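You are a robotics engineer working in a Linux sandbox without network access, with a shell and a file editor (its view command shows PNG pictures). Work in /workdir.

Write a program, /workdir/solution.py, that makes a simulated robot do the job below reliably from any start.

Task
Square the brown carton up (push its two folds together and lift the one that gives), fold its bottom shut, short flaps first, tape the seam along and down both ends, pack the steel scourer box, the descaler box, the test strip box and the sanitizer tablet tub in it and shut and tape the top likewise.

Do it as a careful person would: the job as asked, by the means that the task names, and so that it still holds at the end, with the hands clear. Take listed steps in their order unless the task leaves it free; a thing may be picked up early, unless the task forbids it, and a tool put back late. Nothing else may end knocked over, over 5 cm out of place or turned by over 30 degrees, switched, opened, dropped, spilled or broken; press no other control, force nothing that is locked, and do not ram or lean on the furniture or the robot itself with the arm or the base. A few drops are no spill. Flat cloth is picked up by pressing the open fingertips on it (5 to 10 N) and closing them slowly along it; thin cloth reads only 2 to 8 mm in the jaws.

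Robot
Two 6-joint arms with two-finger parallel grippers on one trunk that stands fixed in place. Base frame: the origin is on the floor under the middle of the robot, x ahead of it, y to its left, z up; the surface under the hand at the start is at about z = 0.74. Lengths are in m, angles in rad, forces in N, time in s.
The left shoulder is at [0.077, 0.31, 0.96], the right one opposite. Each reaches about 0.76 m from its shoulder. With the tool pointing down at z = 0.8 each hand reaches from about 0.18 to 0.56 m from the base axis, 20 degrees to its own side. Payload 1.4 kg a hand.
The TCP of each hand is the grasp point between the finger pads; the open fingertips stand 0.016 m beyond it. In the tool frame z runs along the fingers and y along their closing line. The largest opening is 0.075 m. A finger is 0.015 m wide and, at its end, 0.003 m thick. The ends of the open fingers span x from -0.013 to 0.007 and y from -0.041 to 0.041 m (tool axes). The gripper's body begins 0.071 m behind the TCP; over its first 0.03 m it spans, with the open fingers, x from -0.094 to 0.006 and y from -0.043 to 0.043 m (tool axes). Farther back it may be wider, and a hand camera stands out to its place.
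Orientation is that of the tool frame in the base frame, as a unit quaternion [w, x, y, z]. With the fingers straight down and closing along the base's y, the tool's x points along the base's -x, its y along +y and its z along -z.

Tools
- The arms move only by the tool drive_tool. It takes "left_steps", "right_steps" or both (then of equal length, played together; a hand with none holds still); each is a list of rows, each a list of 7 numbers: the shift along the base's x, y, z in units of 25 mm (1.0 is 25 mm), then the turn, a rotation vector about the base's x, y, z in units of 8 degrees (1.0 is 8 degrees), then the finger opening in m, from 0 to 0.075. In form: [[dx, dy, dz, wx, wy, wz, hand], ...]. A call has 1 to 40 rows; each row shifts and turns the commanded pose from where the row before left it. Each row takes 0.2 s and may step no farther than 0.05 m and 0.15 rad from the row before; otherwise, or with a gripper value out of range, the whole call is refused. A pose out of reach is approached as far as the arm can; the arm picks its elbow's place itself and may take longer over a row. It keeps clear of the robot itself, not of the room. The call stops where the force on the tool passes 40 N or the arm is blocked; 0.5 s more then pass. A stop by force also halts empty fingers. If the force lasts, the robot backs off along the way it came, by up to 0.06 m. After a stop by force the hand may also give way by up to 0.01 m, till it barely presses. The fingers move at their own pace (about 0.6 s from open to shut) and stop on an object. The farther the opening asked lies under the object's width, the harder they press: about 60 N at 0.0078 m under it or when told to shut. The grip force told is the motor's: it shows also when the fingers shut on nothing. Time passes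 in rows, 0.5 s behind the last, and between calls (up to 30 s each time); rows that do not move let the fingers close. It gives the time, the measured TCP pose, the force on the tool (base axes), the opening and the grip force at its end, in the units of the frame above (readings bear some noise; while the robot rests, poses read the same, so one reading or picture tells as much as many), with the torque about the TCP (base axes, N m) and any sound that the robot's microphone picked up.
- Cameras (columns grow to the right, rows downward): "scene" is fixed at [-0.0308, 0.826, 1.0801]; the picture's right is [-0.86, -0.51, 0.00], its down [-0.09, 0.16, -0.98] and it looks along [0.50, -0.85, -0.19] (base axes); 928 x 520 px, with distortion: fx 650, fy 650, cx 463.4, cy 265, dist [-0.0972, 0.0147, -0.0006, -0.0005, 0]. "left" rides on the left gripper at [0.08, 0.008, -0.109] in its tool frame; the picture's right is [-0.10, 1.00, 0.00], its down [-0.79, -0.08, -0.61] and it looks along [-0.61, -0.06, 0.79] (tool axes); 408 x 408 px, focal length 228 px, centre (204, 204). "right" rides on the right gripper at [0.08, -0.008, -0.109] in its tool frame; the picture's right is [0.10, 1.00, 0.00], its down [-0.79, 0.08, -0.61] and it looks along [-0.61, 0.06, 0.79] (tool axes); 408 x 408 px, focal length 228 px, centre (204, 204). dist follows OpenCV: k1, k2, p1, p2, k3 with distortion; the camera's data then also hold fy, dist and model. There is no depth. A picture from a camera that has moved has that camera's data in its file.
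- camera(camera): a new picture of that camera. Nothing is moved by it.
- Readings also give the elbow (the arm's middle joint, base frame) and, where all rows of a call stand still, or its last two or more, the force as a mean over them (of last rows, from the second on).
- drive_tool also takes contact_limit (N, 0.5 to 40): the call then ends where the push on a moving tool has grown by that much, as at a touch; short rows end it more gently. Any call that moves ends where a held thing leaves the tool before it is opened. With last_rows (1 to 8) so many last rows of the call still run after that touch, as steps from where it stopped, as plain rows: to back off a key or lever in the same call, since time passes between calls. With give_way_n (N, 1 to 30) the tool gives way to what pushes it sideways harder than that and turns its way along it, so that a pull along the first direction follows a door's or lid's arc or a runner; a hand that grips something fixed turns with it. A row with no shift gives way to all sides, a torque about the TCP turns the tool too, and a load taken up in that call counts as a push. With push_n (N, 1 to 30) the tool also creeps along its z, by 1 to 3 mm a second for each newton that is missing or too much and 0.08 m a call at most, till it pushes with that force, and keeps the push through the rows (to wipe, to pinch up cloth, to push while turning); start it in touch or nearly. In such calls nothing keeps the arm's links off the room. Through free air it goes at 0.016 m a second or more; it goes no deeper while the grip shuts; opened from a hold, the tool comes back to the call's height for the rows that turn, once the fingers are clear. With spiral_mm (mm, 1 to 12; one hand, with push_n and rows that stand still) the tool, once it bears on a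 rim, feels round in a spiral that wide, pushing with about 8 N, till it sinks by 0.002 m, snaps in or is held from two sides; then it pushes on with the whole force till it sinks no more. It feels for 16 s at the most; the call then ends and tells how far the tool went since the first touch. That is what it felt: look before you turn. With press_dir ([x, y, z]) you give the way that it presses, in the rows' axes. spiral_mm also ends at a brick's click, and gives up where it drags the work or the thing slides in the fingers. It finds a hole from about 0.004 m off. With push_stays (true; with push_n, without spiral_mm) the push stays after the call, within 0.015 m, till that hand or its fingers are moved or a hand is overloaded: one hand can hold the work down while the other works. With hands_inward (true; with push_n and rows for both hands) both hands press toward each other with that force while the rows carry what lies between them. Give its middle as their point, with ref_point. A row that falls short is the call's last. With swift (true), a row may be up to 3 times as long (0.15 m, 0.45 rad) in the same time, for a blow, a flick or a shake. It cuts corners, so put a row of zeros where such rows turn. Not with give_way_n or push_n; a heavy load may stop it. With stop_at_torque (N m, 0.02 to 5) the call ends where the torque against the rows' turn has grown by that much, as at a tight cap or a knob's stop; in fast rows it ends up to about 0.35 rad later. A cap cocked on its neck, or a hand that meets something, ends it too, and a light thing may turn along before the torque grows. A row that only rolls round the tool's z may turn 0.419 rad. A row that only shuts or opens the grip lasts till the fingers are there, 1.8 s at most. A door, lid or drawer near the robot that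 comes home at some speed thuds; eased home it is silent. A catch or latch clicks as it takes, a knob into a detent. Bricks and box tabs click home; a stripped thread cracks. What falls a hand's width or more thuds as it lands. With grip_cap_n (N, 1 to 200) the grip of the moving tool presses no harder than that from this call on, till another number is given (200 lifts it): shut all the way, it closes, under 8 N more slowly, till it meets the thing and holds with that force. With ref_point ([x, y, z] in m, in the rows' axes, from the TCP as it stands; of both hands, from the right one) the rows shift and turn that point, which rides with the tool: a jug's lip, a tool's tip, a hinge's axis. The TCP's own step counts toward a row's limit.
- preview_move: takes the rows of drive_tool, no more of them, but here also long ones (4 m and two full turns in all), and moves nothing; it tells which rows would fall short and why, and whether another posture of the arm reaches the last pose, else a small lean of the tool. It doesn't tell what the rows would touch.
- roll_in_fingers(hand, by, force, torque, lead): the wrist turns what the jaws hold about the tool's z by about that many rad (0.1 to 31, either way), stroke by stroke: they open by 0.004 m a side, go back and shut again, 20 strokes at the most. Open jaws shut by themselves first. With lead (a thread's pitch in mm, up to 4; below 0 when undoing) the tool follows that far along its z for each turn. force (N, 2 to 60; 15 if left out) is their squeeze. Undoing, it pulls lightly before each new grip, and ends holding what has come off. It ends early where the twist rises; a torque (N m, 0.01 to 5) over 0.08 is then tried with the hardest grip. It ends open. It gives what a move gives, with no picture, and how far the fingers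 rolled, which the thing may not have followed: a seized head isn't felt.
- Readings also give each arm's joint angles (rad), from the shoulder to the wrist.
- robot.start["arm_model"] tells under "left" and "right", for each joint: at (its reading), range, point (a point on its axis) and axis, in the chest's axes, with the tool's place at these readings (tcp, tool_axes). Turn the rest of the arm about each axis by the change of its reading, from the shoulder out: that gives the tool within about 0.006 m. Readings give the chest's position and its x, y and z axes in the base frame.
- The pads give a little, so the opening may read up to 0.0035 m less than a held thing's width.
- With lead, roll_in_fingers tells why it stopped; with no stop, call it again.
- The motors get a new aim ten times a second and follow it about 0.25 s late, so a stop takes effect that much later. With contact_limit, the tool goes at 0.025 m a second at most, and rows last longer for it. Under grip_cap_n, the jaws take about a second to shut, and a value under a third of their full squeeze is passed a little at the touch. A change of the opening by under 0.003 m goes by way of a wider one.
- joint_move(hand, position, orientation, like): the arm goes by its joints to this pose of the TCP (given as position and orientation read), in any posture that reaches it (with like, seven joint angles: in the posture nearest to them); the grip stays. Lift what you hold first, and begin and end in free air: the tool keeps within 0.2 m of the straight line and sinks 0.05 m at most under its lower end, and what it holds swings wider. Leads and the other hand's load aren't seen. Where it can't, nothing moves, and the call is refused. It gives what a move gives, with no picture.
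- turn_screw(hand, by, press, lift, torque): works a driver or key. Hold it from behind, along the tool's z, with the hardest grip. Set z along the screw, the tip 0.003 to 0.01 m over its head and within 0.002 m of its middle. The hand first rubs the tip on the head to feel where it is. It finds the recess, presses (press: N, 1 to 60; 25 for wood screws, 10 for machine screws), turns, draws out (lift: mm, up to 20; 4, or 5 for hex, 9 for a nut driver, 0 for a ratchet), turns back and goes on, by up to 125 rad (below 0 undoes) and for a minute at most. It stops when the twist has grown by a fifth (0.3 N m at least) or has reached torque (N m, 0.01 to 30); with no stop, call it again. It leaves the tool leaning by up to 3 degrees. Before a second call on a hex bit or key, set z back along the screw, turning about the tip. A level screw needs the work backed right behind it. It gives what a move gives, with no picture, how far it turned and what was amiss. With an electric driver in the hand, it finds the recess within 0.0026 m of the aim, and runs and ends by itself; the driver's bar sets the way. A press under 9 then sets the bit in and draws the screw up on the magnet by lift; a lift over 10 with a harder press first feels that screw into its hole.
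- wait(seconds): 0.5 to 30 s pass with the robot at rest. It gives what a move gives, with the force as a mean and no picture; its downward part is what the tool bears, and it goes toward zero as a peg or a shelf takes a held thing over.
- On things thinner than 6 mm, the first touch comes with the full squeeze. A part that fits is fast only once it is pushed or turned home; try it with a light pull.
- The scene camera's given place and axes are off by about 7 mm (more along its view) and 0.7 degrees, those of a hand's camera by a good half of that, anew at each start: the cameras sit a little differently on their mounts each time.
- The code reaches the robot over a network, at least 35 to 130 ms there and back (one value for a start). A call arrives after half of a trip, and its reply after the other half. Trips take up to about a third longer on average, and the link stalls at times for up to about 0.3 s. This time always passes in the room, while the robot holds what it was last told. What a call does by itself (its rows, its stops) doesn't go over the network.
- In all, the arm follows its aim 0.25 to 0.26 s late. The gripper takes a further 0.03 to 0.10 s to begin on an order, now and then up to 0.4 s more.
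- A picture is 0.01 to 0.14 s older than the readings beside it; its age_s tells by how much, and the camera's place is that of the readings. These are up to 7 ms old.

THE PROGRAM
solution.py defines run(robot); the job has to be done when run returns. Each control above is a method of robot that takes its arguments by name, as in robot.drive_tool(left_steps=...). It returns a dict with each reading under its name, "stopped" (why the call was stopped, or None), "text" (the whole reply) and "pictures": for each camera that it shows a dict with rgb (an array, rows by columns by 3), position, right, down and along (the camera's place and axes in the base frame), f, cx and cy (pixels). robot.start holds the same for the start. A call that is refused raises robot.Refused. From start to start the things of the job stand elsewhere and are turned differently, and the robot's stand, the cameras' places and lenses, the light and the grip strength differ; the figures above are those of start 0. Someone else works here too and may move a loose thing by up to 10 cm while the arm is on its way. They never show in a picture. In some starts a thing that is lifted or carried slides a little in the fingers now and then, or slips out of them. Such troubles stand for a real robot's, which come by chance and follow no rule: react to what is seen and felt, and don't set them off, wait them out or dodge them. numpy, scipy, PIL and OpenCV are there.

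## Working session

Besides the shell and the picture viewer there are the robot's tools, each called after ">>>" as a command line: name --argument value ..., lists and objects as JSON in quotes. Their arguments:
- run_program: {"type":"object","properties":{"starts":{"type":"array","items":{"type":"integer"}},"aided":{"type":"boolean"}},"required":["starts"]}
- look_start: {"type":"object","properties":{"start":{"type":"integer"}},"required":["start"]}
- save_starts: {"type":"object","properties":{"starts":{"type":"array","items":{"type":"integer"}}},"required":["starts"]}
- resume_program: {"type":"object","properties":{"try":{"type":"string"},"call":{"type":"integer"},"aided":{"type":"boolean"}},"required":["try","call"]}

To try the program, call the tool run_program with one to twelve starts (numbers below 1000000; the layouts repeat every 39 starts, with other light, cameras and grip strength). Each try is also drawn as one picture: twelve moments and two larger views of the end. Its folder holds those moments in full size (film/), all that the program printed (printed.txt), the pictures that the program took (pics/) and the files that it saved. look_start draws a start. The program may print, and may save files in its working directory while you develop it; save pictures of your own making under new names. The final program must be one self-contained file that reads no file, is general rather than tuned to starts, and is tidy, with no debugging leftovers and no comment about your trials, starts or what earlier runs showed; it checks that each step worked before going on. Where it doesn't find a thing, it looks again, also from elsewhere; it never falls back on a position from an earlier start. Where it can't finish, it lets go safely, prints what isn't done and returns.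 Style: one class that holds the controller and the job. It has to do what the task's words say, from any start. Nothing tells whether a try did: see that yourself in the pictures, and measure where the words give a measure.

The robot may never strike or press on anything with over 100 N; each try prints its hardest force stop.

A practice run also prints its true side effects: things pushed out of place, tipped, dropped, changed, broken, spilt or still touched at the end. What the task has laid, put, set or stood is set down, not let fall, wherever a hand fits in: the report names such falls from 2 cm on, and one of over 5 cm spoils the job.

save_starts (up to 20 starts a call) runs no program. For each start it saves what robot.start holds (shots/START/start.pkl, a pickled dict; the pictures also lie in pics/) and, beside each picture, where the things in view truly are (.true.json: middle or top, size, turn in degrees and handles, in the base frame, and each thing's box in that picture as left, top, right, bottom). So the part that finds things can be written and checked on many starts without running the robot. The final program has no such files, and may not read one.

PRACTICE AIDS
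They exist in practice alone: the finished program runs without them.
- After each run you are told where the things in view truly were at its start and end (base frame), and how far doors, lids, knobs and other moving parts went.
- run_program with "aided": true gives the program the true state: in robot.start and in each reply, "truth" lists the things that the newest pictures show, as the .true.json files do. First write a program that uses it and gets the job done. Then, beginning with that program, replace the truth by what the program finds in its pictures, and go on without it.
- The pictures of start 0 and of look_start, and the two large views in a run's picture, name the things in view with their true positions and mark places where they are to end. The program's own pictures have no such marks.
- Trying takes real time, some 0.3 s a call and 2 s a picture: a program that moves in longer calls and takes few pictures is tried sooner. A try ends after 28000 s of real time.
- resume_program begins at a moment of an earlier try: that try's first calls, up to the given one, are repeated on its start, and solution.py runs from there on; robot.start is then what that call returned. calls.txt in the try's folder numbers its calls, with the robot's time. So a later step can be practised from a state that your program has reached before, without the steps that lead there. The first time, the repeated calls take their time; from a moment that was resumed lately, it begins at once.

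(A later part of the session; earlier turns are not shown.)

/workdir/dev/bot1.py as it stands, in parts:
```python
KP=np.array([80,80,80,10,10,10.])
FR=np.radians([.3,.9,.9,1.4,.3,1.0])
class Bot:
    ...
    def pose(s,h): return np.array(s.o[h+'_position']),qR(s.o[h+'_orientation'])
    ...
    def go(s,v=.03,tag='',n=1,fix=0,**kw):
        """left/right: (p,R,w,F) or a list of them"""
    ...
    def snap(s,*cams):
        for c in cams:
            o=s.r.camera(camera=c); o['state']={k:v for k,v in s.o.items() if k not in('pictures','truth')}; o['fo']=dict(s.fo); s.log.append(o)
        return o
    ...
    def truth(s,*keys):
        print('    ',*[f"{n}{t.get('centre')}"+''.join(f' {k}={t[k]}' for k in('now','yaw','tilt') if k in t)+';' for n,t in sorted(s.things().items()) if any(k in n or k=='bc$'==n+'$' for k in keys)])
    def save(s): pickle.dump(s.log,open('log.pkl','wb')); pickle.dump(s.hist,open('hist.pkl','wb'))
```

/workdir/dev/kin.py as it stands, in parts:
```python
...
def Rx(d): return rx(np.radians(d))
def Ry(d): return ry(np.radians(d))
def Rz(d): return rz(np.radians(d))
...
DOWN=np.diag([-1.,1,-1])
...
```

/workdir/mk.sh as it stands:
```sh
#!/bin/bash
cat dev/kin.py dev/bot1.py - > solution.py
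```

>>> run_program --starts '[8]' --aided true

```text
start 8: the program ran to its end; ended at 19 s after 24 calls; force stops 0; side effects: carton right is still touched; carton left is still touched; picture: runs/011_start8/film.png
truly, at the start (base frame, m): brown carton middle [0.39, -0.165, 0.742], turned -90.0 degrees; steel scourer box middle [0.263, 0.018, 0.762], turned 106.0 degrees; brown carton inside top [0.34, -0.165, 0.828], turned -90.0 degrees; descaler box middle [0.454, 0.034, 0.758], turned -130.0 degrees; test strip box middle [0.321, 0.119, 0.753], turned -21.0 degrees; sanitizer tablet tub middle [0.557, 0.027, 0.762], turned -147.0 degrees; brown carton front bottom flap middle [0.291, -0.165, 0.742], turned to 0.0 degrees (shut 90.0, open 0.0); brown carton left bottom flap middle [0.295, -0.13, 0.749], turned to 0.0 degrees (shut 90.0, open 0.0); brown carton back bottom flap middle [0.291, -0.335, 0.752], turned to 0.0 degrees (shut 90.0, open 0.0); brown carton left wall middle [0.39, -0.13, 0.749], turned to 2.0 degrees (shut 90.0, open 0.0); brown carton back wall middle [0.39, -0.335, 0.752], turned to 178.0 degrees (shut 90.0, open 0.0); brown carton front top flap middle [0.489, -0.165, 0.742], turned to 0.0 degrees (shut 90.0, open 0.0); brown carton left top flap middle [0.485, -0.13, 0.749], turned to 0.0 degrees (shut 90.0, open 0.0); brown carton back top flap middle [0.489, -0.335, 0.752], turned to 0.0 degrees (shut 90.0, open 0.0); blue tea towel middle [0.382, 0.302, 0.764], its own corners [[0.32, 0.398, 0.742], [0.338, 0.267, 0.741], [0.362, 0.2, 0.742], [0.518, 0.381, 0.742]], 27% lying open; red tape gun middle [0.399, -0.54, 0.769], turned 0.0 degrees
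truly, at the end (base frame, m): steel scourer box middle [0.267, 0.069, 0.762], turned 87.0 degrees; brown carton inside top [0.325, -0.089, 0.846], turned -95.0 degrees; descaler box middle [0.456, 0.053, 0.758], turned -133.0 degrees; test strip box middle [0.324, 0.123, 0.753], turned -27.0 degrees; sanitizer tablet tub middle [0.557, 0.027, 0.762], turned -147.0 degrees; brown carton left wall middle [0.377, -0.071, 0.762], turned to 2.2 degrees (shut 90.0, open 0.0); brown carton left bottom flap middle [0.282, -0.062, 0.762], turned to -0.0 degrees (shut 90.0, open 0.0); brown carton right bottom flap middle [0.26, -0.299, 0.795], turned to -0.0 degrees (shut 90.0, open 0.0); brown carton back wall middle [0.358, -0.272, 0.797], turned to 177.8 degrees (shut 90.0, open 0.0); brown carton front bottom flap middle [0.275, -0.098, 0.76], turned to 0.0 degrees (shut 90.0, open 0.0); brown carton back bottom flap middle [0.26, -0.263, 0.797], turned to 0.0 degrees (shut 90.0, open 0.0); brown carton left top flap middle [0.471, -0.08, 0.762], turned to 0.0 degrees (shut 90.0, open 0.0); brown carton front top flap middle [0.472, -0.116, 0.761], turned to 0.2 degrees (shut 90.0, open 0.0); red tape gun middle [0.399, -0.54, 0.769], turned 0.0 degrees; brown carton back top flap middle [0.456, -0.282, 0.797], turned to 0.0 degrees (shut 90.0, open 0.0); blue tea towel middle [0.382, 0.302, 0.764], its own corners [[0.32, 0.398, 0.742], [0.338, 0.267, 0.741], [0.362, 0.2, 0.742], [0.518, 0.381, 0.742]], 27% lying open
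truly, parts that move: brown carton front bottom flap turns from 90 (shut) to 0 (open) degrees: 0 at the start, 0 to 0 on the way, 0 at the end; brown carton left bottom flap turns from 90 (shut) to 0 (open) degrees: 0 at the start, 0 to 0 on the way, -0 at the end; brown carton back bottom flap turns from 90 (shut) to 0 (open) degrees: 0 at the start, 0 to 0 on the way, 0 at the end; brown carton left wall turns from 90 (shut) to 0 (open) degrees: 2 at the start, 2 to 2.2 on the way, 2.2 at the end; brown carton back wall turns from 90 (shut) to 0 (open) degrees: 178 at the start, 177.8 to 178 on the way, 177.8 at the end; brown carton front top flap turns from 90 (shut) to 0 (open) degrees: 0 at the start, 0 to 0.2 on the way, 0.2 at the end; brown carton left top flap turns from 90 (shut) to 0 (open) degrees: 0 at the start, 0 to 0 on the way, 0 at the end; brown carton back top flap turns from 90 (shut) to 0 (open) degrees: 0 at the start, 0 to 0 on the way, 0 at the end
 6.8, 5.8] w 0.0 
 r 10.0 [ 0.345 -0.455  0.752] e [-2  0  1] [0.2 0.6 0.5] F [0.3, -4.6, 3.6] w 0.0 
     bc back wall[0.39, -0.32, 0.752] now=178.0; bc left wall[0.393, -0.115, 0.749] now=2.0;
 l 11.4 [ 0.36  -0.035  0.752] e [1 6 5] [1.1 0.1 0.3] F [2.3, 14.3, 5.2] w 0.0 
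 r 11.4 [ 0.345 -0.455  0.752] e [-3  2  1] [0.7 0.9 0.7] F [-1.4, -12.8, 3.2] w 0.0 
     bc back wall[0.39, -0.32, 0.752] now=178.0; bc left wall[0.393, -0.115, 0.749] now=2.0;
 l 12.7 [ 0.36  -0.035  0.752] e [1 4 6] [ 0.8 -0.1  0.3] F [1.3, 19.3, 5.8] w 0.0 
 r 12.7 [ 0.345 -0.455  0.752] e [-5  5  0] [1.1 1.5 0.8] F [-2.4, -17.5, 2.9] w 0.0 
     bc back wall[0.39, -0.32, 0.752] now=178.0; bc left wall[0.394, -0.115, 0.749] now=2.0;
  >> ['stops so far: 1', 'stopped in row 3 (left hand): the arm was blocked (hand on something outside); the commanded pose is now the measured one']
 l 14.4 [ 0.361 -0.026  0.757] e [0 0 0] [0. 0. 0.] F [-0.3, 2.0, 1.0] w 0.0 stopped in row 3 (left hand): the arm was blocked (hand on something outside); the commanded pose is now the measured one
 r 14.4 [ 0.344 -0.456  0.754] e [0 0 0] [0. 0. 0.] F [-0.2, -2.6, 2.1] w 0.0 stopped in row 3 (left hand): the arm was blocked (hand on something outside); the commanded pose is now the measured one
     bc back wall[0.39, -0.321, 0.752] now=178.0; bc left wall[0.394, -0.116, 0.749] now=2.0;
  >> ['stops so far: 1']
 l 15.4 [ 0.361 -0.026  0.757] e [-5  0  2] [-0.5 -0.1 -0.7] F [5.1, 8.1, -3.2] w 0.0 
 r 15.4 [ 0.344 -0.456  0.754] e [-5  5  7] [ 1.6  2.1 -0.1] F [-2.0, -8.9, 1.4] w 0.0 
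     bc back wall[0.386, -0.318, 0.757] now=178.0; bc left wall[0.389, -0.113, 0.75] now=2.0;
  >> ['stops so far: 1']
 r 16.4 [ 0.345 -0.455  0.762] e [-20  27   4] [6.4 5.7 0.7] F [-1.7, -21.0, 0.1] w 0.0 
     bc back wall[0.375, -0.298, 0.762] now=178.0; bc left wall[0.382, -0.094, 0.752] now=2.0;
  >> ['stops so far: 1']
 r 17.3 [ 0.345 -0.455  0.772] e [-32  46   5] [10.   8.   2.4] F [-1.2, -27.5, 0.2] w 0.0 
     bc back wall[0.366, -0.282, 0.771] now=177.8; bc left wall[0.379, -0.078, 0.754] now=2.2;
  >> ['stops so far: 1']
 r 18.1 [ 0.345 -0.455  0.785] e [-36  50   9] [10.7  8.7  3. ] F [-1.9, -27.4, 1.2] w 0.0 
     bc back wall[0.363, -0.278, 0.783] now=177.8; bc left wall[0.378, -0.075, 0.758] now=2.2;
  >> ['stops so far: 1']
 r 19.1 [ 0.345 -0.455  0.8  ] e [-42  55  12] [12.   9.6  3.2] F [-2.6, -26.4, 1.4] w 0.0 
     bc back wall[0.359, -0.273, 0.796] now=177.8; bc left wall[0.377, -0.072, 0.762] now=2.2;
```

```bash
cd /workdir
python3 - <<'E'
from PIL import Image
import glob
a=Image.open('runs/005_start8/pics/015_right.png').rotate(180).crop((30,190,210,280)).resize((1260,630),Image.LANCZOS)
f=sorted(glob.glob('runs/011_start8/pics/*right.png'))
b=Image.open(f[-1]).rotate(180).crop((140,160,280,250)).resize((630,405),Image.LANCZOS)
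f=sorted(glob.glob('runs/011_start8/pics/*left.png'))
c=Image.open(f[-1]).rotate(180).crop((140,170,280,260)).resize((630,405),Image.LANCZOS)
W=Image.new('RGB',(1260,1035));W.paste(a,(0,0));W.paste(b,(0,630));W.paste(c,(630,630));W.save('tmp/a.png')
E
```

```text
(no output)
```

View /workdir/tmp/a.png

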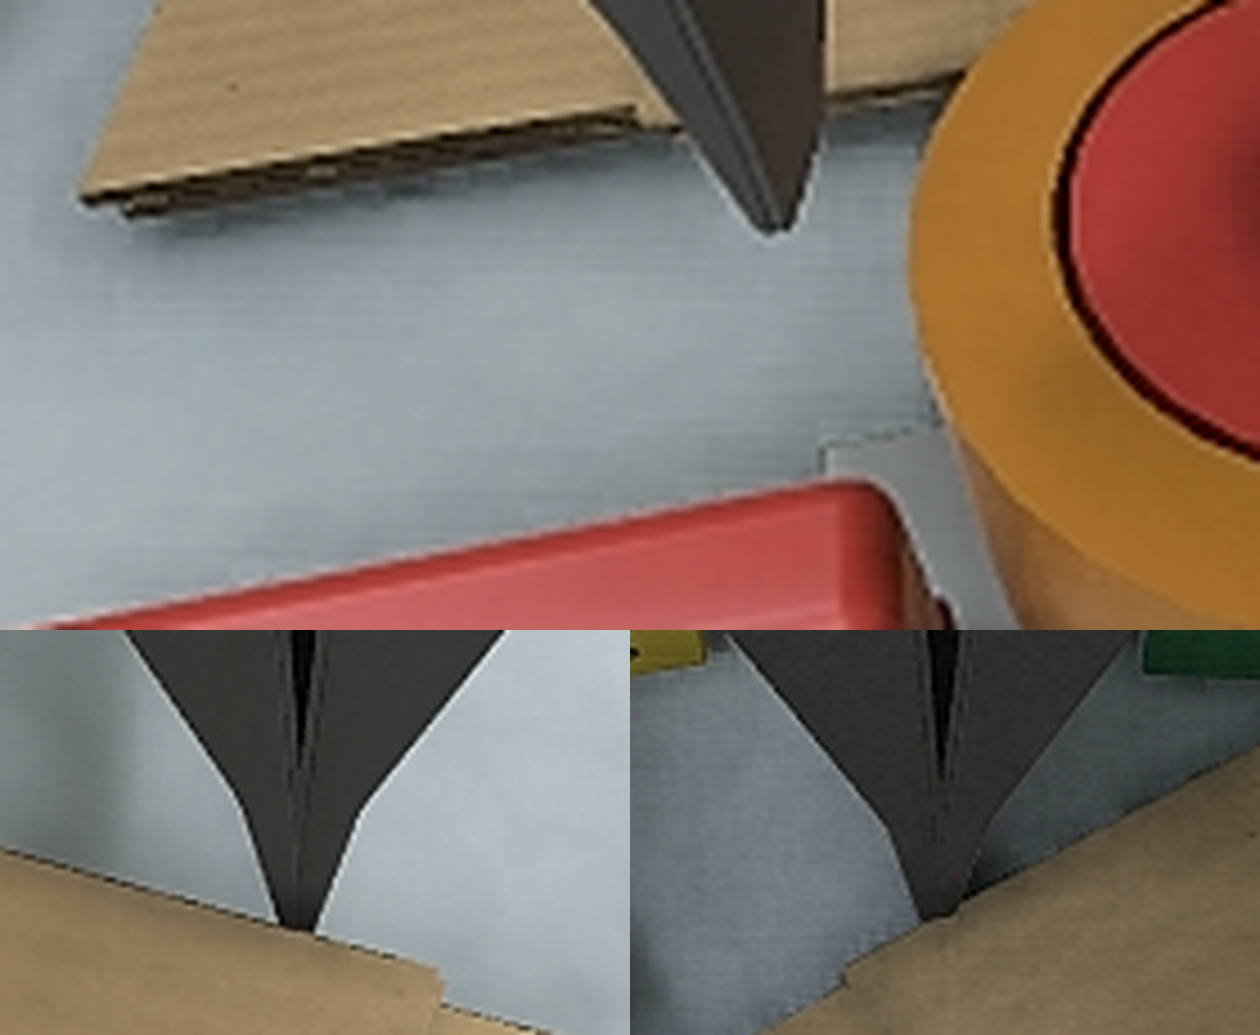

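```bash
cd /workdir; ./mk.sh <<'E'
def run(robot):
    b=Bot(robot)
    RL=Rx(-18)@Rz(75)@DOWN; RR=Rx(15)@Rz(-90)@DOWN
    b.go(right=([.33,-.48,.86],RR,0),left=([.36,-.02,.90],RL,0),tag='-')
    b.go(right=([.345,-.48,.78],RR,0),left=([.355,-.025,.78],RL,0),tag='-')
    b.go(right=([.345,-.48,.748],RR,0),left=([.355,-.025,.748],RL,0),v=.01)
    z0=b.pose('right')[0][2]
    b.go(left=([.355,-.035,.752],RL,0,[0,0,-2]),v=.005,tag='-')
    for dz in (.004,.006,.008,.010):
        b.go(right=([.345,-.48,z0+dz],RR,0,[0,0,0]),left=(None,None,0,[0,0,-2]),fix=1)
        b.go(right=([.345,-.457,z0+dz],),v=.005,tag='-')
        for F in (6,13,20):
            b.go(right=(None,None,0,[0,F,0]),left=(None,None,0,[0,-F,-3]),tag='-' if F<20 else '')
            if abs(b.pose('right')[0][1]+.457)>.03: break
        b.snap('right'); b.truth('wall')
        if abs(b.pose('right')[0][1]+.457)>.03: break
    b.snap('left','scene')
    b.save()
E
```

```text
(no output)
```

>>> run_program --starts '[8]' --aided true

```text
start 8: the program ran to its end; ended at 14 s after 12 calls; force stops 1, the hardest at 40 N; side effects: none; picture: runs/012_start8/film.png
truly, at the start (base frame, m): brown carton middle [0.39, -0.165, 0.742], turned -90.0 degrees; steel scourer box middle [0.263, 0.018, 0.762], turned 106.0 degrees; brown carton inside top [0.34, -0.165, 0.828], turned -90.0 degrees; descaler box middle [0.454, 0.034, 0.758], turned -130.0 degrees; test strip box middle [0.321, 0.119, 0.753], turned -21.0 degrees; sanitizer tablet tub middle [0.557, 0.027, 0.762], turned -147.0 degrees; brown carton front bottom flap middle [0.291, -0.165, 0.742], turned to 0.0 degrees (shut 90.0, open 0.0); brown carton left bottom flap middle [0.295, -0.13, 0.749], turned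 to 0.0 degrees (shut 90.0, open 0.0); brown carton back bottom flap middle [0.291, -0.335, 0.752], turned to 0.0 degrees (shut 90.0, open 0.0); brown carton left wall middle [0.39, -0.13, 0.749], turned to 2.0 degrees (shut 90.0, open 0.0); brown carton back wall middle [0.39, -0.335, 0.752], turned to 178.0 degrees (shut 90.0, open 0.0); brown carton front top flap middle [0.489, -0.165, 0.742], turned to 0.0 degrees (shut 90.0, open 0.0); brown carton left top flap middle [0.485, -0.13, 0.749], turned to 0.0 degrees (shut 90.0, open 0.0); brown carton back top flap middle [0.489, -0.335, 0.752], turned to 0.0 degrees (shut 90.0, open 0.0); blue tea towel middle [0.382, 0.302, 0.764], its own corners [[0.32, 0.398, 0.742], [0.338, 0.267, 0.741], [0.362, 0.2, 0.742], [0.518, 0.381, 0.742]], 27% lying open; red tape gun middle [0.399, -0.54, 0.769], turned 0.0 degrees
truly, at the end (base frame, m): steel scourer box middle [0.263, 0.018, 0.762], turned 106.0 degrees; brown carton inside top [0.342, -0.183, 0.828], turned -88.0 degrees; descaler box middle [0.454, 0.034, 0.758], turned -130.0 degrees; test strip box middle [0.321, 0.119, 0.753], turned -21.0 degrees; sanitizer tablet tub middle [0.557, 0.027, 0.762], turned -147.0 degrees; brown carton back bottom flap middle [0.3, -0.354, 0.752], turned to 0.0 degrees (shut 90.0, open 0.0); brown carton left wall middle [0.39, -0.145, 0.749], turned to 2.0 degrees (shut 90.0, open 0.0); brown carton back wall middle [0.399, -0.35, 0.752], turned to 178.0 degrees (shut 90.0, open 0.0); brown carton left bottom flap middle [0.295, -0.149, 0.749], turned to 0.0 degrees (shut 90.0, open 0.0); brown carton front bottom flap middle [0.293, -0.185, 0.742], turned to 0.1 degrees (shut 90.0, open 0.0); brown carton left top flap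 middle [0.485, -0.141, 0.749], turned to 0.0 degrees (shut 90.0, open 0.0); red tape gun middle [0.395, -0.522, 0.769], turned -16.0 degrees; brown carton front top flap middle [0.491, -0.176, 0.742], turned to 0.0 degrees (shut 90.0, open 0.0); brown carton back top flap middle [0.498, -0.346, 0.752], turned to 0.0 degrees (shut 90.0, open 0.0); blue tea towel middle [0.382, 0.302, 0.764], its own corners [[0.32, 0.398, 0.742], [0.338, 0.267, 0.741], [0.362, 0.2, 0.742], [0.518, 0.381, 0.742]], 27% lying open; carton leaflet middle [0.769, -0.245, 0.873], turned -90.0 degrees
truly, parts that move: brown carton front bottom flap turns from 90 (shut) to 0 (open) degrees: 0 at the start, 0 to 0.1 on the way, 0.1 at the end; brown carton left bottom flap turns from 90 (shut) to 0 (open) degrees: 0 at the start, 0 to 0 on the way, 0 at the end; brown carton back bottom flap turns from 90 (shut) to 0 (open) degrees: 0 at the start, 0 to 0 on the way, 0 at the end; brown carton left wall turns from 90 (shut) to 0 (open) degrees: 2 at the start, 2 to 2 on the way, 2 at the end; brown carton back wall turns from 90 (shut) to 0 (open) degrees: 178 at the start, 178 to 178 on the way, 178 at the end; brown carton front top flap turns from 90 (shut) to 0 (open) degrees: 0 at the start, 0 to 0 on the way, 0 at the end; brown carton left top flap turns from 90 (shut) to 0 (open) degrees: 0 at the start, 0 to 0 on the way, 0 at the end; brown carton back top flap turns from 90 (shut) to 0 (open) degrees: 0 at the start, 0 to 0 on the way, 0 at the end
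 l 6.7 [ 0.355 -0.025  0.748] e [0 1 8] [-0.  -0.1  0.5] F [-1.0, 3.6, 7.6] w 0.0 
 r 6.7 [ 0.345 -0.48   0.748] e [ 2 -2 11] [-0.7 -0.2 -0.6] F [-2.9, -0.7, 8.1] w 0.0 
 l 9.7 [ 0.355 -0.035  0.752] e [ 0 10  3] [1.7 1.3 1.2] F [-1.9, 11.3, 13.2] w 0.0 
 r 9.7 [ 0.345 -0.48   0.763] e [-3  3  1] [ 0.8  0.7 -0.6] F [1.6, -1.8, -0.3] w 0.0 
  >> ['stops so far: 1, the hardest at 40 N', 'stopped in row 3 (left hand): the force on the tool passed its limit at 40 N (the readings are from after the stop); the commanded pose is now the measured one']
  >> ['stops so far: 1, the hardest at 40 N']
     bc back wall[0.399, -0.35, 0.752] now=178.0; bc left wall[0.39, -0.145, 0.749] now=2.0;
```

```bash
cd /workdir; ./mk.sh <<'E'
def run(robot):
    b=Bot(robot)
    RL=Rx(-18)@Rz(75)@DOWN; RR=Rx(18)@Ry(-12)@DOWN
    off=RR@np.array([0,-.0375,.016])
    def tip(y,z): return np.array([.355,y,z])-off
    b.go(right=(tip(-.475,.84),RR,.075),left=([.36,-.02,.90],RL,0),tag='-')
    b.go(right=(tip(-.475,.765),),left=([.355,-.025,.78],RL,0),tag='-')
    b.go(right=(tip(-.475,.735),),left=([.355,-.025,.750],RL,0),v=.01)
    z0=(b.pose('right')[0]+b.pose('right')[1]@np.array([0,-.0375,.016]))[2]; print(z0)
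    b.go(left=([.355,-.035,.752],RL,0,[0,0,-2]),v=.005,tag='-'); b.snap('right')
    for dz in (.002,.004,.006,.008,.010):
        b.go(right=(tip(-.47,z0+dz),RR,None,[0,0,0]),left=(None,None,0,[0,0,-2]),tag='-')
        b.go(right=(tip(-.452,z0+dz),),v=.005,tag='-')
        for F in (6,13,20):
            b.go(right=(None,None,None,[0,F,0]),left=(None,None,0,[0,-F,-3]),tag='-' if F<20 else '')
            bad=abs(b.pose('right')[0][1]-b.des['right'][0][1])>.03 or b.o['stopped']
            if bad: break
        b.snap('right'); b.truth('left wall')
        if bad: break
    b.snap('left','scene')
    b.save()
E
```

```text
(no output)
```

>>> run_program --starts '[8]' --aided true

```text
start 8: the program ran to its end; ended at 35 s after 30 calls; force stops 0; side effects: none; picture: runs/013_start8/film.png
truly, at the start (base frame, m): brown carton middle [0.39, -0.165, 0.742], turned -90.0 degrees; steel scourer box middle [0.263, 0.018, 0.762], turned 106.0 degrees; brown carton inside top [0.34, -0.165, 0.828], turned -90.0 degrees; descaler box middle [0.454, 0.034, 0.758], turned -130.0 degrees; test strip box middle [0.321, 0.119, 0.753], turned -21.0 degrees; sanitizer tablet tub middle [0.557, 0.027, 0.762], turned -147.0 degrees; brown carton front bottom flap middle [0.291, -0.165, 0.742], turned to 0.0 degrees (shut 90.0, open 0.0); brown carton left bottom flap middle [0.295, -0.13, 0.749], turned to 0.0 degrees (shut 90.0, open 0.0); brown carton back bottom flap middle [0.291, -0.335, 0.752], turned to 0.0 degrees (shut 90.0, open 0.0); brown carton left wall middle [0.39, -0.13, 0.749], turned to 2.0 degrees (shut 90.0, open 0.0); brown carton back wall middle [0.39, -0.335, 0.752], turned to 178.0 degrees (shut 90.0, open 0.0);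 brown carton front top flap middle [0.489, -0.165, 0.742], turned to 0.0 degrees (shut 90.0, open 0.0); brown carton left top flap middle [0.485, -0.13, 0.749], turned to 0.0 degrees (shut 90.0, open 0.0); brown carton back top flap middle [0.489, -0.335, 0.752], turned to 0.0 degrees (shut 90.0, open 0.0); blue tea towel middle [0.382, 0.302, 0.764], its own corners [[0.32, 0.398, 0.742], [0.338, 0.267, 0.741], [0.362, 0.2, 0.742], [0.518, 0.381, 0.742]], 27% lying open; red tape gun middle [0.399, -0.54, 0.769], turned 0.0 degrees
truly, at the end (base frame, m): brown carton middle [0.389, -0.178, 0.742], turned -86.0 degrees; steel scourer box middle [0.263, 0.018, 0.762], turned 106.0 degrees; brown carton inside top [0.339, -0.182, 0.828], turned -86.0 degrees; descaler box middle [0.454, 0.034, 0.758], turned -130.0 degrees; test strip box middle [0.321, 0.119, 0.753], turned -21.0 degrees; sanitizer tablet tub middle [0.557, 0.027, 0.762], turned -147.0 degrees; brown carton back bottom flap middle [0.302, -0.355, 0.752], turned to 0.1 degrees (shut 90.0, open 0.0); brown carton left wall middle [0.386, -0.143, 0.749], turned to 2.0 degrees (shut 90.0, open 0.0); brown carton back wall middle [0.401, -0.348, 0.752], turned to 178.0 degrees (shut 90.0, open 0.0); brown carton left bottom flap middle [0.292, -0.15, 0.749], turned to 0.0 degrees (shut 90.0, open 0.0); brown carton front bottom flap middle [0.29, -0.185, 0.742], turned to 0.0 degrees (shut 90.0, open 0.0); brown carton left top flap middle [0.481, -0.137, 0.749], turned to 0.0 degrees (shut 90.0, open 0.0); brown carton front top flap middle [0.487, -0.172, 0.742], turned to 0.1 degrees (shut 90.0, open 0.0); brown carton back top flap middle [0.499, -0.341, 0.752], turned to 0.1 degrees (shut 90.0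, open 0.0); red tape gun middle [0.399, -0.539, 0.769], turned 0.0 degrees; blue tea towel middle [0.382, 0.302, 0.764], its own corners [[0.32, 0.398, 0.742], [0.338, 0.267, 0.741], [0.362, 0.2, 0.742], [0.518, 0.381, 0.742]], 27% lying open
truly, parts that move: brown carton front bottom flap turns from 90 (shut) to 0 (open) degrees: 0 at the start, 0 to 0 on the way, 0 at the end; brown carton left bottom flap turns from 90 (shut) to 0 (open) degrees: 0 at the start, 0 to 0 on the way, 0 at the end; brown carton back bottom flap turns from 90 (shut) to 0 (open) degrees: 0 at the start, 0 to 0.1 on the way, 0.1 at the end; brown carton left wall turns from 90 (shut) to 0 (open) degrees: 2 at the start, 2 to 2 on the way, 2 at the end; brown carton back wall turns from 90 (shut) to 0 (open) degrees: 178 at the start, 178 to 178 on the way, 178 at the end; brown carton front top flap turns from 90 (shut) to 0 (open) degrees: 0 at the start, 0 to 0.1 on the way, 0.1 at the end; brown carton left top flap turns from 90 (shut) to 0 (open) degrees: 0 at the start, 0 to 0 on the way, 0 at the end; brown carton back top flap turns from 90 (shut) to 0 (open) degrees: 0 at the start, 0 to 0.1 on the way, 0.1 at the end
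 l 6.5 [ 0.355 -0.025  0.75 ] e [1 0 6] [-0.1 -0.   0.4] F [-1.2, 3.5, 7.0] w 0.0 
 r 6.5 [ 0.352 -0.444  0.761] e [ 0  0 13] [ 0.2 -0.4  0.5] F [-3.8, 1.9, 11.1] w 0.0746 
0.7481333585165111
 l 13.6 [ 0.355 -0.035  0.752] e [0 3 6] [0.7 0.8 0.8] F [-1.4, 23.0, 7.5] w 0.0 
 r 13.6 [ 0.352 -0.421  0.777] e [-2  5 -3] [0.8 0.1 0. ] F [1.0, -20.2, -1.7] w 0.0751 
     bc left wall[0.391, -0.12, 0.749] now=2.0;
 l 21.0 [ 0.355 -0.035  0.752] e [ 1 -5  6] [-0.5 -0.2  0.4] F [-1.6, 22.7, 7.4] w 0.0 
 r 21.0 [ 0.352 -0.421  0.779] e [ 0 -2 -3] [-0.6 -0.1 -0.3] F [0.7, -20.8, -2.4] w 0.0751 
     bc left wall[0.393, -0.128, 0.749] now=2.0;
 l 28.5 [ 0.355 -0.035  0.752] e [ 1 -6  6] [-0.5 -0.2  0.3] F [-3.5, 22.8, 7.2] w 0.0 
 r 28.5 [ 0.352 -0.421  0.781] e [ 1 -3 -4] [-0.9 -0.2  0. ] F [0.2, -20.3, -1.4] w 0.0751 
     bc left wall[0.394, -0.128, 0.749] now=2.0;
     bc left wall[0.386, -0.143, 0.749] now=2.0;
```

```bash
cd /workdir; ./mk.sh <<'E'
def run(robot):
    b=Bot(robot)
    RL=Rx(-18)@Rz(75)@DOWN; RR=Rx(20)@Ry(-12)@DOWN
    off=RR@np.array([0,-.0375,.016])
    def tip(y,z): return np.array([.355,y,z])-off
    b.go(right=(tip(-.475,.84),RR,.075),left=([.36,-.02,.90],RL,0),tag='-')
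    b.go(right=(tip(-.475,.765),),left=([.355,-.03,.78],RL,0),tag='-')
    b.go(right=(tip(-.475,.745),),left=([.355,-.03,.754],RL,0,[0,0,-12]),v=.01)
    z0=(b.pose('right')[0]+b.pose('right')[1]@np.array([0,-.0375,.016]))[2]; print(z0)
    b.go(right=(tip(-.448,z0+.003),),v=.005,tag='-')
    for F in (8,16,22,26,30,33,36,39):
        b.go(right=(None,None,None,[0,F,0]),left=(None,None,0,[0,-min(18,F-6),-12]),tag='-' if F<20 else '')
        bad=abs(b.pose('right')[0][1]-b.des['right'][0][1])>.03 or b.o['stopped']
        if F>20: b.snap('right'); b.truth('left wall')
        if bad: break
    b.snap('left','scene')
    b.save()
E
```

```text
(no output)
```

>>> run_program --starts '[8]' --aided true

```text
start 8: the program ran to its end; ended at 19 s after 20 calls; force stops 0; side effects: carton back is still touched; carton left is still touched; picture: runs/014_start8/film.png
truly, at the start (base frame, m): brown carton middle [0.39, -0.165, 0.742], turned -90.0 degrees; steel scourer box middle [0.263, 0.018, 0.762], turned 106.0 degrees; brown carton inside top [0.34, -0.165, 0.828], turned -90.0 degrees; descaler box middle [0.454, 0.034, 0.758], turned -130.0 degrees; test strip box middle [0.321, 0.119, 0.753], turned -21.0 degrees; sanitizer tablet tub middle [0.557, 0.027, 0.762], turned -147.0 degrees; brown carton front bottom flap middle [0.291, -0.165, 0.742], turned to 0.0 degrees (shut 90.0, open 0.0); brown carton left bottom flap middle [0.295, -0.13, 0.749], turned to 0.0 degrees (shut 90.0, open 0.0); brown carton back bottom flap middle [0.291, -0.335, 0.752], turned to 0.0 degrees (shut 90.0, open 0.0); brown carton left wall middle [0.39, -0.13, 0.749], turned to 2.0 degrees (shut 90.0, open 0.0); brown carton back wall middle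 [0.39, -0.335, 0.752], turned to 178.0 degrees (shut 90.0, open 0.0); brown carton front top flap middle [0.489, -0.165, 0.742], turned to 0.0 degrees (shut 90.0, open 0.0); brown carton left top flap middle [0.485, -0.13, 0.749], turned to 0.0 degrees (shut 90.0, open 0.0); brown carton back top flap middle [0.489, -0.335, 0.752], turned to 0.0 degrees (shut 90.0, open 0.0); blue tea towel middle [0.382, 0.302, 0.764], its own corners [[0.32, 0.398, 0.742], [0.338, 0.267, 0.741], [0.362, 0.2, 0.742], [0.518, 0.381, 0.742]], 27% lying open; red tape gun middle [0.399, -0.54, 0.769], turned 0.0 degrees
truly, at the end (base frame, m): brown carton middle [0.393, -0.147, 0.742], turned -91.0 degrees; steel scourer box middle [0.263, 0.024, 0.762], turned 105.0 degrees; brown carton inside top [0.344, -0.146, 0.829], turned -91.0 degrees; descaler box middle [0.454, 0.034, 0.758], turned -130.0 degrees; test strip box middle [0.321, 0.119, 0.753], turned -21.0 degrees; sanitizer tablet tub middle [0.557, 0.027, 0.762], turned -147.0 degrees; brown carton right wall middle [0.388, -0.352, 0.746], turned to 3.2 degrees (shut 90.0, open 0.0); brown carton right bottom flap middle [0.294, -0.35, 0.746], turned to -0.0 degrees (shut 90.0, open 0.0); brown carton back wall middle [0.389, -0.317, 0.755], turned to 176.8 degrees (shut 90.0, open 0.0); brown carton left bottom flap middle [0.299, -0.11, 0.75], turned to 0.0 degrees (shut 90.0, open 0.0); brown carton left wall middle [0.394, -0.112, 0.75], turned to 3.2 degrees (shut 90.0, open 0.0); brown carton back bottom flap middle [0.291, -0.314, 0.755], turned to 0.0 degrees (shut 90.0, open 0.0); brown carton front bottom flap middle [0.295, -0.145, 0.742], turned to 0.0 degrees (shut 90.0, open 0.0); red tape gun middle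 [0.399, -0.54, 0.769], turned 0.0 degrees; brown carton back top flap middle [0.488, -0.319, 0.755], turned to 0.0 degrees (shut 90.0, open 0.0); brown carton left top flap middle [0.489, -0.114, 0.75], turned to 0.0 degrees (shut 90.0, open 0.0)
truly, parts that move: brown carton front bottom flap turns from 90 (shut) to 0 (open) degrees: 0 at the start, 0 to 0 on the way, 0 at the end; brown carton left bottom flap turns from 90 (shut) to 0 (open) degrees: 0 at the start, 0 to 0 on the way, 0 at the end; brown carton back bottom flap turns from 90 (shut) to 0 (open) degrees: 0 at the start, 0 to 0 on the way, 0 at the end; brown carton left wall turns from 90 (shut) to 0 (open) degrees: 2 at the start, 2 to 3.5 on the way, 3.2 at the end; brown carton back wall turns from 90 (shut) to 0 (open) degrees: 178 at the start, 176.5 to 178 on the way, 176.8 at the end; brown carton front top flap turns from 90 (shut) to 0 (open) degrees: 0 at the start, 0 to 0 on the way, 0 at the end; brown carton left top flap turns from 90 (shut) to 0 (open) degrees: 0 at the start, 0 to 0 on the way, 0 at the end; brown carton back top flap turns from 90 (shut) to 0 (open) degrees: 0 at the start, 0 to 0 on the way, 0 at the end
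 l 7.1 [ 0.355 -0.03   0.754] e [-8 13 -1] [3.1 1.8 1. ] F [-1.8, 5.3, 20.1] w 0.0 
 r 7.1 [ 0.352 -0.445  0.773] e [ 1 -3  6] [-0.6 -0.5  0.3] F [-1.8, 0.4, 7.5] w 0.0749 
0.7518121955194053
 l 12.8 [ 0.355 -0.03   0.754] e [-8  9  2] [2.  1.9 0.8] F [-3.0, 20.8, 20.1] w 0.0 
 r 12.8 [ 0.352 -0.418  0.782] e [-4 10 -3] [ 1.7  0.7 -0. ] F [0.9, -19.1, -1.0] w 0.0751 
     bc left wall[0.394, -0.112, 0.749] now=2.2;
 l 13.8 [ 0.355 -0.03   0.754] e [-8  8  2] [1.9 2.  0.8] F [-3.3, 22.1, 20.7] w 0.0 
 r 13.8 [ 0.352 -0.418  0.782] e [-6 12 -4] [2.  1.  0.1] F [0.1, -22.8, -2.5] w 0.0751 
     bc left wall[0.394, -0.112, 0.749] now=2.2;
 l 15.0 [ 0.355 -0.03   0.754] e [-8  8  2] [1.9 2.  0.8] F [-2.2, 23.8, 21.3] w 0.0 
 r 15.0 [ 0.352 -0.418  0.782] e [-7 14 -3] [2.1 1.1 0.2] F [0.6, -25.5, -2.1] w 0.0751 
     bc left wall[0.394, -0.112, 0.75] now=2.7;
 l 16.0 [ 0.355 -0.03   0.754] e [-8  8  2] [1.9 2.  0.8] F [-2.1, 22.6, 21.3] w 0.0 
 r 16.0 [ 0.352 -0.418  0.782] e [-7 15 -3] [2.4 1.2 0.2] F [-0.3, -27.8, -0.8] w 0.0751 
     bc left wall[0.394, -0.112, 0.75] now=2.7;
 l 17.0 [ 0.355 -0.03   0.754] e [-8  8  2] [1.9 2.  0.8] F [-2.4, 23.3, 21.4] w 0.0 
 r 17.0 [ 0.352 -0.418  0.782] e [-7 15 -3] [2.5 1.3 0.3] F [0.7, -31.4, -1.7] w 0.0751 
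     bc left wall[0.394, -0.112, 0.75] now=2.7;
  >> ['stops so far: 1', 'stopped in row 2 (right hand): the arm was blocked (hand on something outside); the commanded pose is now the measured one']
 l 18.4 [ 0.348 -0.018  0.756] e [0 0 0] [0. 0. 0.] F [-0.4, 1.7, 0.5] w 0.0 stopped in row 2 (right hand): the arm was blocked (hand on something outside); the commanded pose is now the measured one
 r 18.4 [ 0.35  -0.411  0.783] e [0 0 0] [0. 0. 0.] F [0.5, -3.7, 0.1] w 0.0749 stopped in row 2 (right hand): the arm was blocked (hand on something outside); the commanded pose is now the measured one
     bc left wall[0.394, -0.112, 0.751] now=3.4;
```

```bash
cd /workdir; ./mk.sh <<'E'
def run(robot):
    b=Bot(robot)
    RL=Rx(-18)@Rz(75)@DOWN; RR=Rx(20)@Ry(-12)@DOWN
    off=RR@np.array([0,-.0375,.016])
    def tip(y,z): return np.array([.355,y,z])-off
    b.go(right=(tip(-.475,.84),RR,.075),left=([.36,-.02,.90],RL,0),tag='-')
    b.go(right=(tip(-.475,.765),),left=([.355,-.03,.78],RL,0),tag='-')
    b.go(right=(tip(-.475,.745),),left=([.355,-.03,.754],RL,0,[0,0,-12]),v=.01,tag='-')
    z0=(b.pose('right')[0]+b.pose('right')[1]@np.array([0,-.0375,.016]))[2]+.003
    b.go(right=(tip(-.448,z0),),v=.005,tag='-')
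    for F in (8,16,26):
        b.go(right=(None,None,None,[0,F,0]),left=(None,None,0,[0,-min(18,F-6),-12]),tag='-')
    for th,F in ((4,26),(7,26),(11,20),(16,12),(22,6),(30,4),(40,3)):
        a=np.radians(th)
        b.go(right=(tip(-.44+.17*(1-np.cos(a)),z0+.17*np.sin(a)-.006),None,None,[0,F,0]),left=(None,None,0,[0,-max(0,min(18,F-6)),-8]),v=.006)
        b.snap('right'); b.truth('left wall')
    b.snap('left','scene')
    b.go(right=(tip(-.46,.86),None,None,[0,0,0])); b.snap('right'); b.truth('left wall')
    robot.wait(seconds=5); b.snap('right'); b.truth('left wall')
    b.save()
E
```

```text
(no output)
```

>>> run_program --starts '[8]' --aided true

```text
start 8: the program ran to its end; ended at 31 s after 27 calls; force stops 0; side effects: none; picture: runs/015_start8/film.png
truly, at the start (base frame, m): brown carton middle [0.39, -0.165, 0.742], turned -90.0 degrees; steel scourer box middle [0.263, 0.018, 0.762], turned 106.0 degrees; brown carton inside top [0.34, -0.165, 0.828], turned -90.0 degrees; descaler box middle [0.454, 0.034, 0.758], turned -130.0 degrees; test strip box middle [0.321, 0.119, 0.753], turned -21.0 degrees; sanitizer tablet tub middle [0.557, 0.027, 0.762], turned -147.0 degrees; brown carton front bottom flap middle [0.291, -0.165, 0.742], turned to 0.0 degrees (shut 90.0, open 0.0); brown carton left bottom flap middle [0.295, -0.13, 0.749], turned to 0.0 degrees (shut 90.0, open 0.0); brown carton back bottom flap middle [0.291, -0.335, 0.752], turned to 0.0 degrees (shut 90.0, open 0.0); brown carton left wall middle [0.39, -0.13, 0.749], turned to 2.0 degrees (shut 90.0, open 0.0); brown carton back wall middle [0.39, -0.335, 0.752], turned to 178.0 degrees (shut 90.0, open 0.0); brown carton front top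 flap middle [0.489, -0.165, 0.742], turned to 0.0 degrees (shut 90.0, open 0.0); brown carton left top flap middle [0.485, -0.13, 0.749], turned to 0.0 degrees (shut 90.0, open 0.0); brown carton back top flap middle [0.489, -0.335, 0.752], turned to 0.0 degrees (shut 90.0, open 0.0); blue tea towel middle [0.382, 0.302, 0.764], its own corners [[0.32, 0.398, 0.742], [0.338, 0.267, 0.741], [0.362, 0.2, 0.742], [0.518, 0.381, 0.742]], 27% lying open; red tape gun middle [0.399, -0.54, 0.769], turned 0.0 degrees
truly, at the end (base frame, m): steel scourer box middle [0.263, 0.024, 0.762], turned 104.0 degrees; brown carton inside top [0.343, -0.15, 0.828], turned -91.0 degrees; descaler box middle [0.454, 0.034, 0.758], turned -130.0 degrees; test strip box middle [0.321, 0.119, 0.753], turned -21.0 degrees; sanitizer tablet tub middle [0.557, 0.027, 0.762], turned -147.0 degrees; brown carton left wall middle [0.393, -0.115, 0.749], turned to 2.6 degrees (shut 90.0, open 0.0); brown carton left bottom flap middle [0.298, -0.114, 0.749], turned to 0.0 degrees (shut 90.0, open 0.0); brown carton front bottom flap middle [0.294, -0.149, 0.742], turned to 0.1 degrees (shut 90.0, open 0.0); brown carton right wall middle [0.389, -0.356, 0.746], turned to 2.6 degrees (shut 90.0, open 0.0); brown carton right bottom flap middle [0.294, -0.354, 0.746], turned to 0.0 degrees (shut 90.0, open 0.0); brown carton left top flap middle [0.488, -0.117, 0.749], turned to 0.1 degrees (shut 90.0, open 0.0); brown carton back wall middle [0.39, -0.32, 0.753], turned to 177.4 degrees (shut 90.0, open 0.0); red tape gun middle [0.399, -0.539, 0.769], turned 0.0 degrees; brown carton back bottom flap middle [0.291, -0.319, 0.753], turned to 0.1 degrees (shut 90.0, open 0.0); brown carton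 front top flap middle [0.491, -0.152, 0.742], turned to -0.0 degrees (shut 90.0, open 0.0); brown carton back top flap middle [0.489, -0.322, 0.753], turned to 0.2 degrees (shut 90.0, open 0.0)
truly, parts that move: brown carton front bottom flap turns from 90 (shut) to 0 (open) degrees: 0 at the start, 0 to 0.1 on the way, 0.1 at the end; brown carton left bottom flap turns from 90 (shut) to 0 (open) degrees: 0 at the start, 0 to 0 on the way, 0 at the end; brown carton back bottom flap turns from 90 (shut) to 0 (open) degrees: 0 at the start, 0 to 0.1 on the way, 0.1 at the end; brown carton left wall turns from 90 (shut) to 0 (open) degrees: 2 at the start, 2 to 22.2 on the way, 2.6 at the end; brown carton back wall turns from 90 (shut) to 0 (open) degrees: 178 at the start, 157.8 to 178 on the way, 177.4 at the end; brown carton front top flap turns from 90 (shut) to 0 (open) degrees: 0 at the start, 0 to 0 on the way, -0 at the end; brown carton left top flap turns from 90 (shut) to 0 (open) degrees: 0 at the start, 0 to 0.1 on the way, 0.1 at the end; brown carton back top flap turns from 90 (shut) to 0 (open) degrees: 0 at the start, 0 to 0.2 on the way, 0.2 at the end
 l 14.0 [ 0.355 -0.03   0.754] e [-8  8  2] [1.8 1.8 0.8] F [-4.0, 22.3, 17.7] w 0.0 
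 r 14.0 [ 0.352 -0.41   0.788] e [0 6 1] [ 1.4 -0.6  0.6] F [1.6, -23.7, 0.4] w 0.0751 
     bc left wall[0.394, -0.111, 0.755] now=6.2;
 l 15.0 [ 0.355 -0.03   0.754] e [-8  8  2] [1.7 1.9 0.8] F [-3.0, 22.2, 17.6] w 0.0 
 r 15.0 [ 0.352 -0.409  0.797] e [1 6 3] [ 1.4 -0.6  0.4] F [0.0, -21.7, 0.4] w 0.0751 
     bc left wall[0.395, -0.11, 0.76] now=9.7;
 l 16.6 [ 0.355 -0.03   0.754] e [-8  9  2] [1.9 1.9 0.8] F [-3.6, 18.9, 18.3] w 0.0 
 r 16.6 [ 0.352 -0.407  0.809] e [3 3 4] [ 1.3 -0.4  0.2] F [-0.4, -17.5, -0.2] w 0.0751 
     bc left wall[0.395, -0.109, 0.766] now=13.9;
 l 18.5 [ 0.355 -0.03   0.754] e [-8 11  1] [2.3 2.1 0.8] F [-3.2, 13.4, 18.4] w 0.0 
 r 18.5 [ 0.352 -0.404  0.823] e [2 1 3] [ 1.1 -0.6  0. ] F [0.7, -10.9, -1.0] w 0.0749 
     bc left wall[0.394, -0.107, 0.773] now=18.5;
 l 20.3 [ 0.355 -0.03   0.754] e [-7 13  0] [2.5 2.1 1.1] F [0.2, 5.1, 17.6] w 0.0 
 r 20.3 [ 0.352 -0.398  0.84 ] e [ 2 -2  1] [ 0.6 -0.7 -0. ] F [0.8, -7.1, -1.5] w 0.0749 
     bc left wall[0.394, -0.106, 0.778] now=21.5;
 l 21.9 [ 0.355 -0.03   0.754] e [-8 13  0] [2.3 2.1 1.1] F [-1.5, 6.5, 16.9] w 0.0 
 r 21.9 [ 0.352 -0.387  0.861] e [ 3 -8  0] [-0.9 -0.9 -0.2] F [-0.6, -6.6, -0.3] w 0.0749 
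     bc left wall[0.394, -0.104, 0.782] now=21.5;
 l 23.8 [ 0.355 -0.03   0.754] e [-8 13  0] [2.4 2.2 1.1] F [-1.5, 7.3, 17.2] w 0.0 
 r 23.8 [ 0.352 -0.37   0.886] e [  6 -16   0] [-3.1 -1.6 -0.5] F [-0.6, -7.5, -0.5] w 0.0749 
     bc left wall[0.395, -0.101, 0.787] now=22.1;
 r 25.3 [ 0.352 -0.43   0.888] e [-2  0  1] [ 0.3  0.4 -0.1] F [-3.3, 2.5, -1.0] w 0.0749 
     bc left wall[0.393, -0.115, 0.749] now=2.6;
     bc left wall[0.393, -0.115, 0.749] now=2.6;
```

```bash
cd /workdir
./mk.sh <<'E'
def run(robot):
    b=Bot(robot)
    RL=Rx(-32)@Ry(-22)@DOWN; RR=Rx(20)@Ry(-12)@DOWN
    off=RR@np.array([0,-.0375,.016])
    def tip(y,z): return np.array([.355,y,z])-off
    def tl(y,z): return np.array([.355,y,z])-RL@[0,0,.016]
    b.go(right=(tip(-.475,.84),RR,.075),left=(tl(-.02,.88),RL,0),tag='-')
    b.go(right=(tip(-.475,.765),),left=(tl(-.034,.765),RL,0),tag='-')
    b.go(right=(tip(-.475,.745),),left=(tl(-.034,.74),RL,0,[0,-3,-10]),v=.01)
    z0=(b.pose('right')[0]+b.pose('right')[1]@np.array([0,-.0375,.016]))[2]+.003
    b.go(right=(tip(-.448,z0),),v=.005,tag='-')
    for F in (8,16,26):
        b.go(right=(None,None,None,[0,F,0]),left=(None,None,0,[0,-min(20,F-4),-10]),tag='-')
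    for th,F in ((4,26),(11,20),(22,13),(35,10),(50,8),(65,7),(80,6),(90,5),(100,5),(110,5)):
        a=np.radians(th); d=np.array([0,.24+.17*np.cos(a),-.17*np.sin(a)]); d/=np.linalg.norm(d)
        b.go(right=(tip(-.44+.17*(1-np.cos(a)),z0+.17*np.sin(a)-.006),None,None,F*d),left=(None,None,0,[0,-max(0,min(20,F-4)),-8]),v=.008,tag='-')
        b.go(right=(None,))
        b.snap('right'); b.truth('left wall','back wall')
    b.snap('left','scene')
    b.go(right=(tip(-.40,.93),None,None,[0,0,0]),v=.01); b.snap('right'); b.truth('left wall')
    b.go(right=(tip(-.46,.93),None,None,[0,0,0]),v=.01); b.snap('right'); b.truth('left wall')
    robot.wait(seconds=10); b.snap('right'); b.truth('left wall')
    b.save()
E
```

```text
(no output)
```

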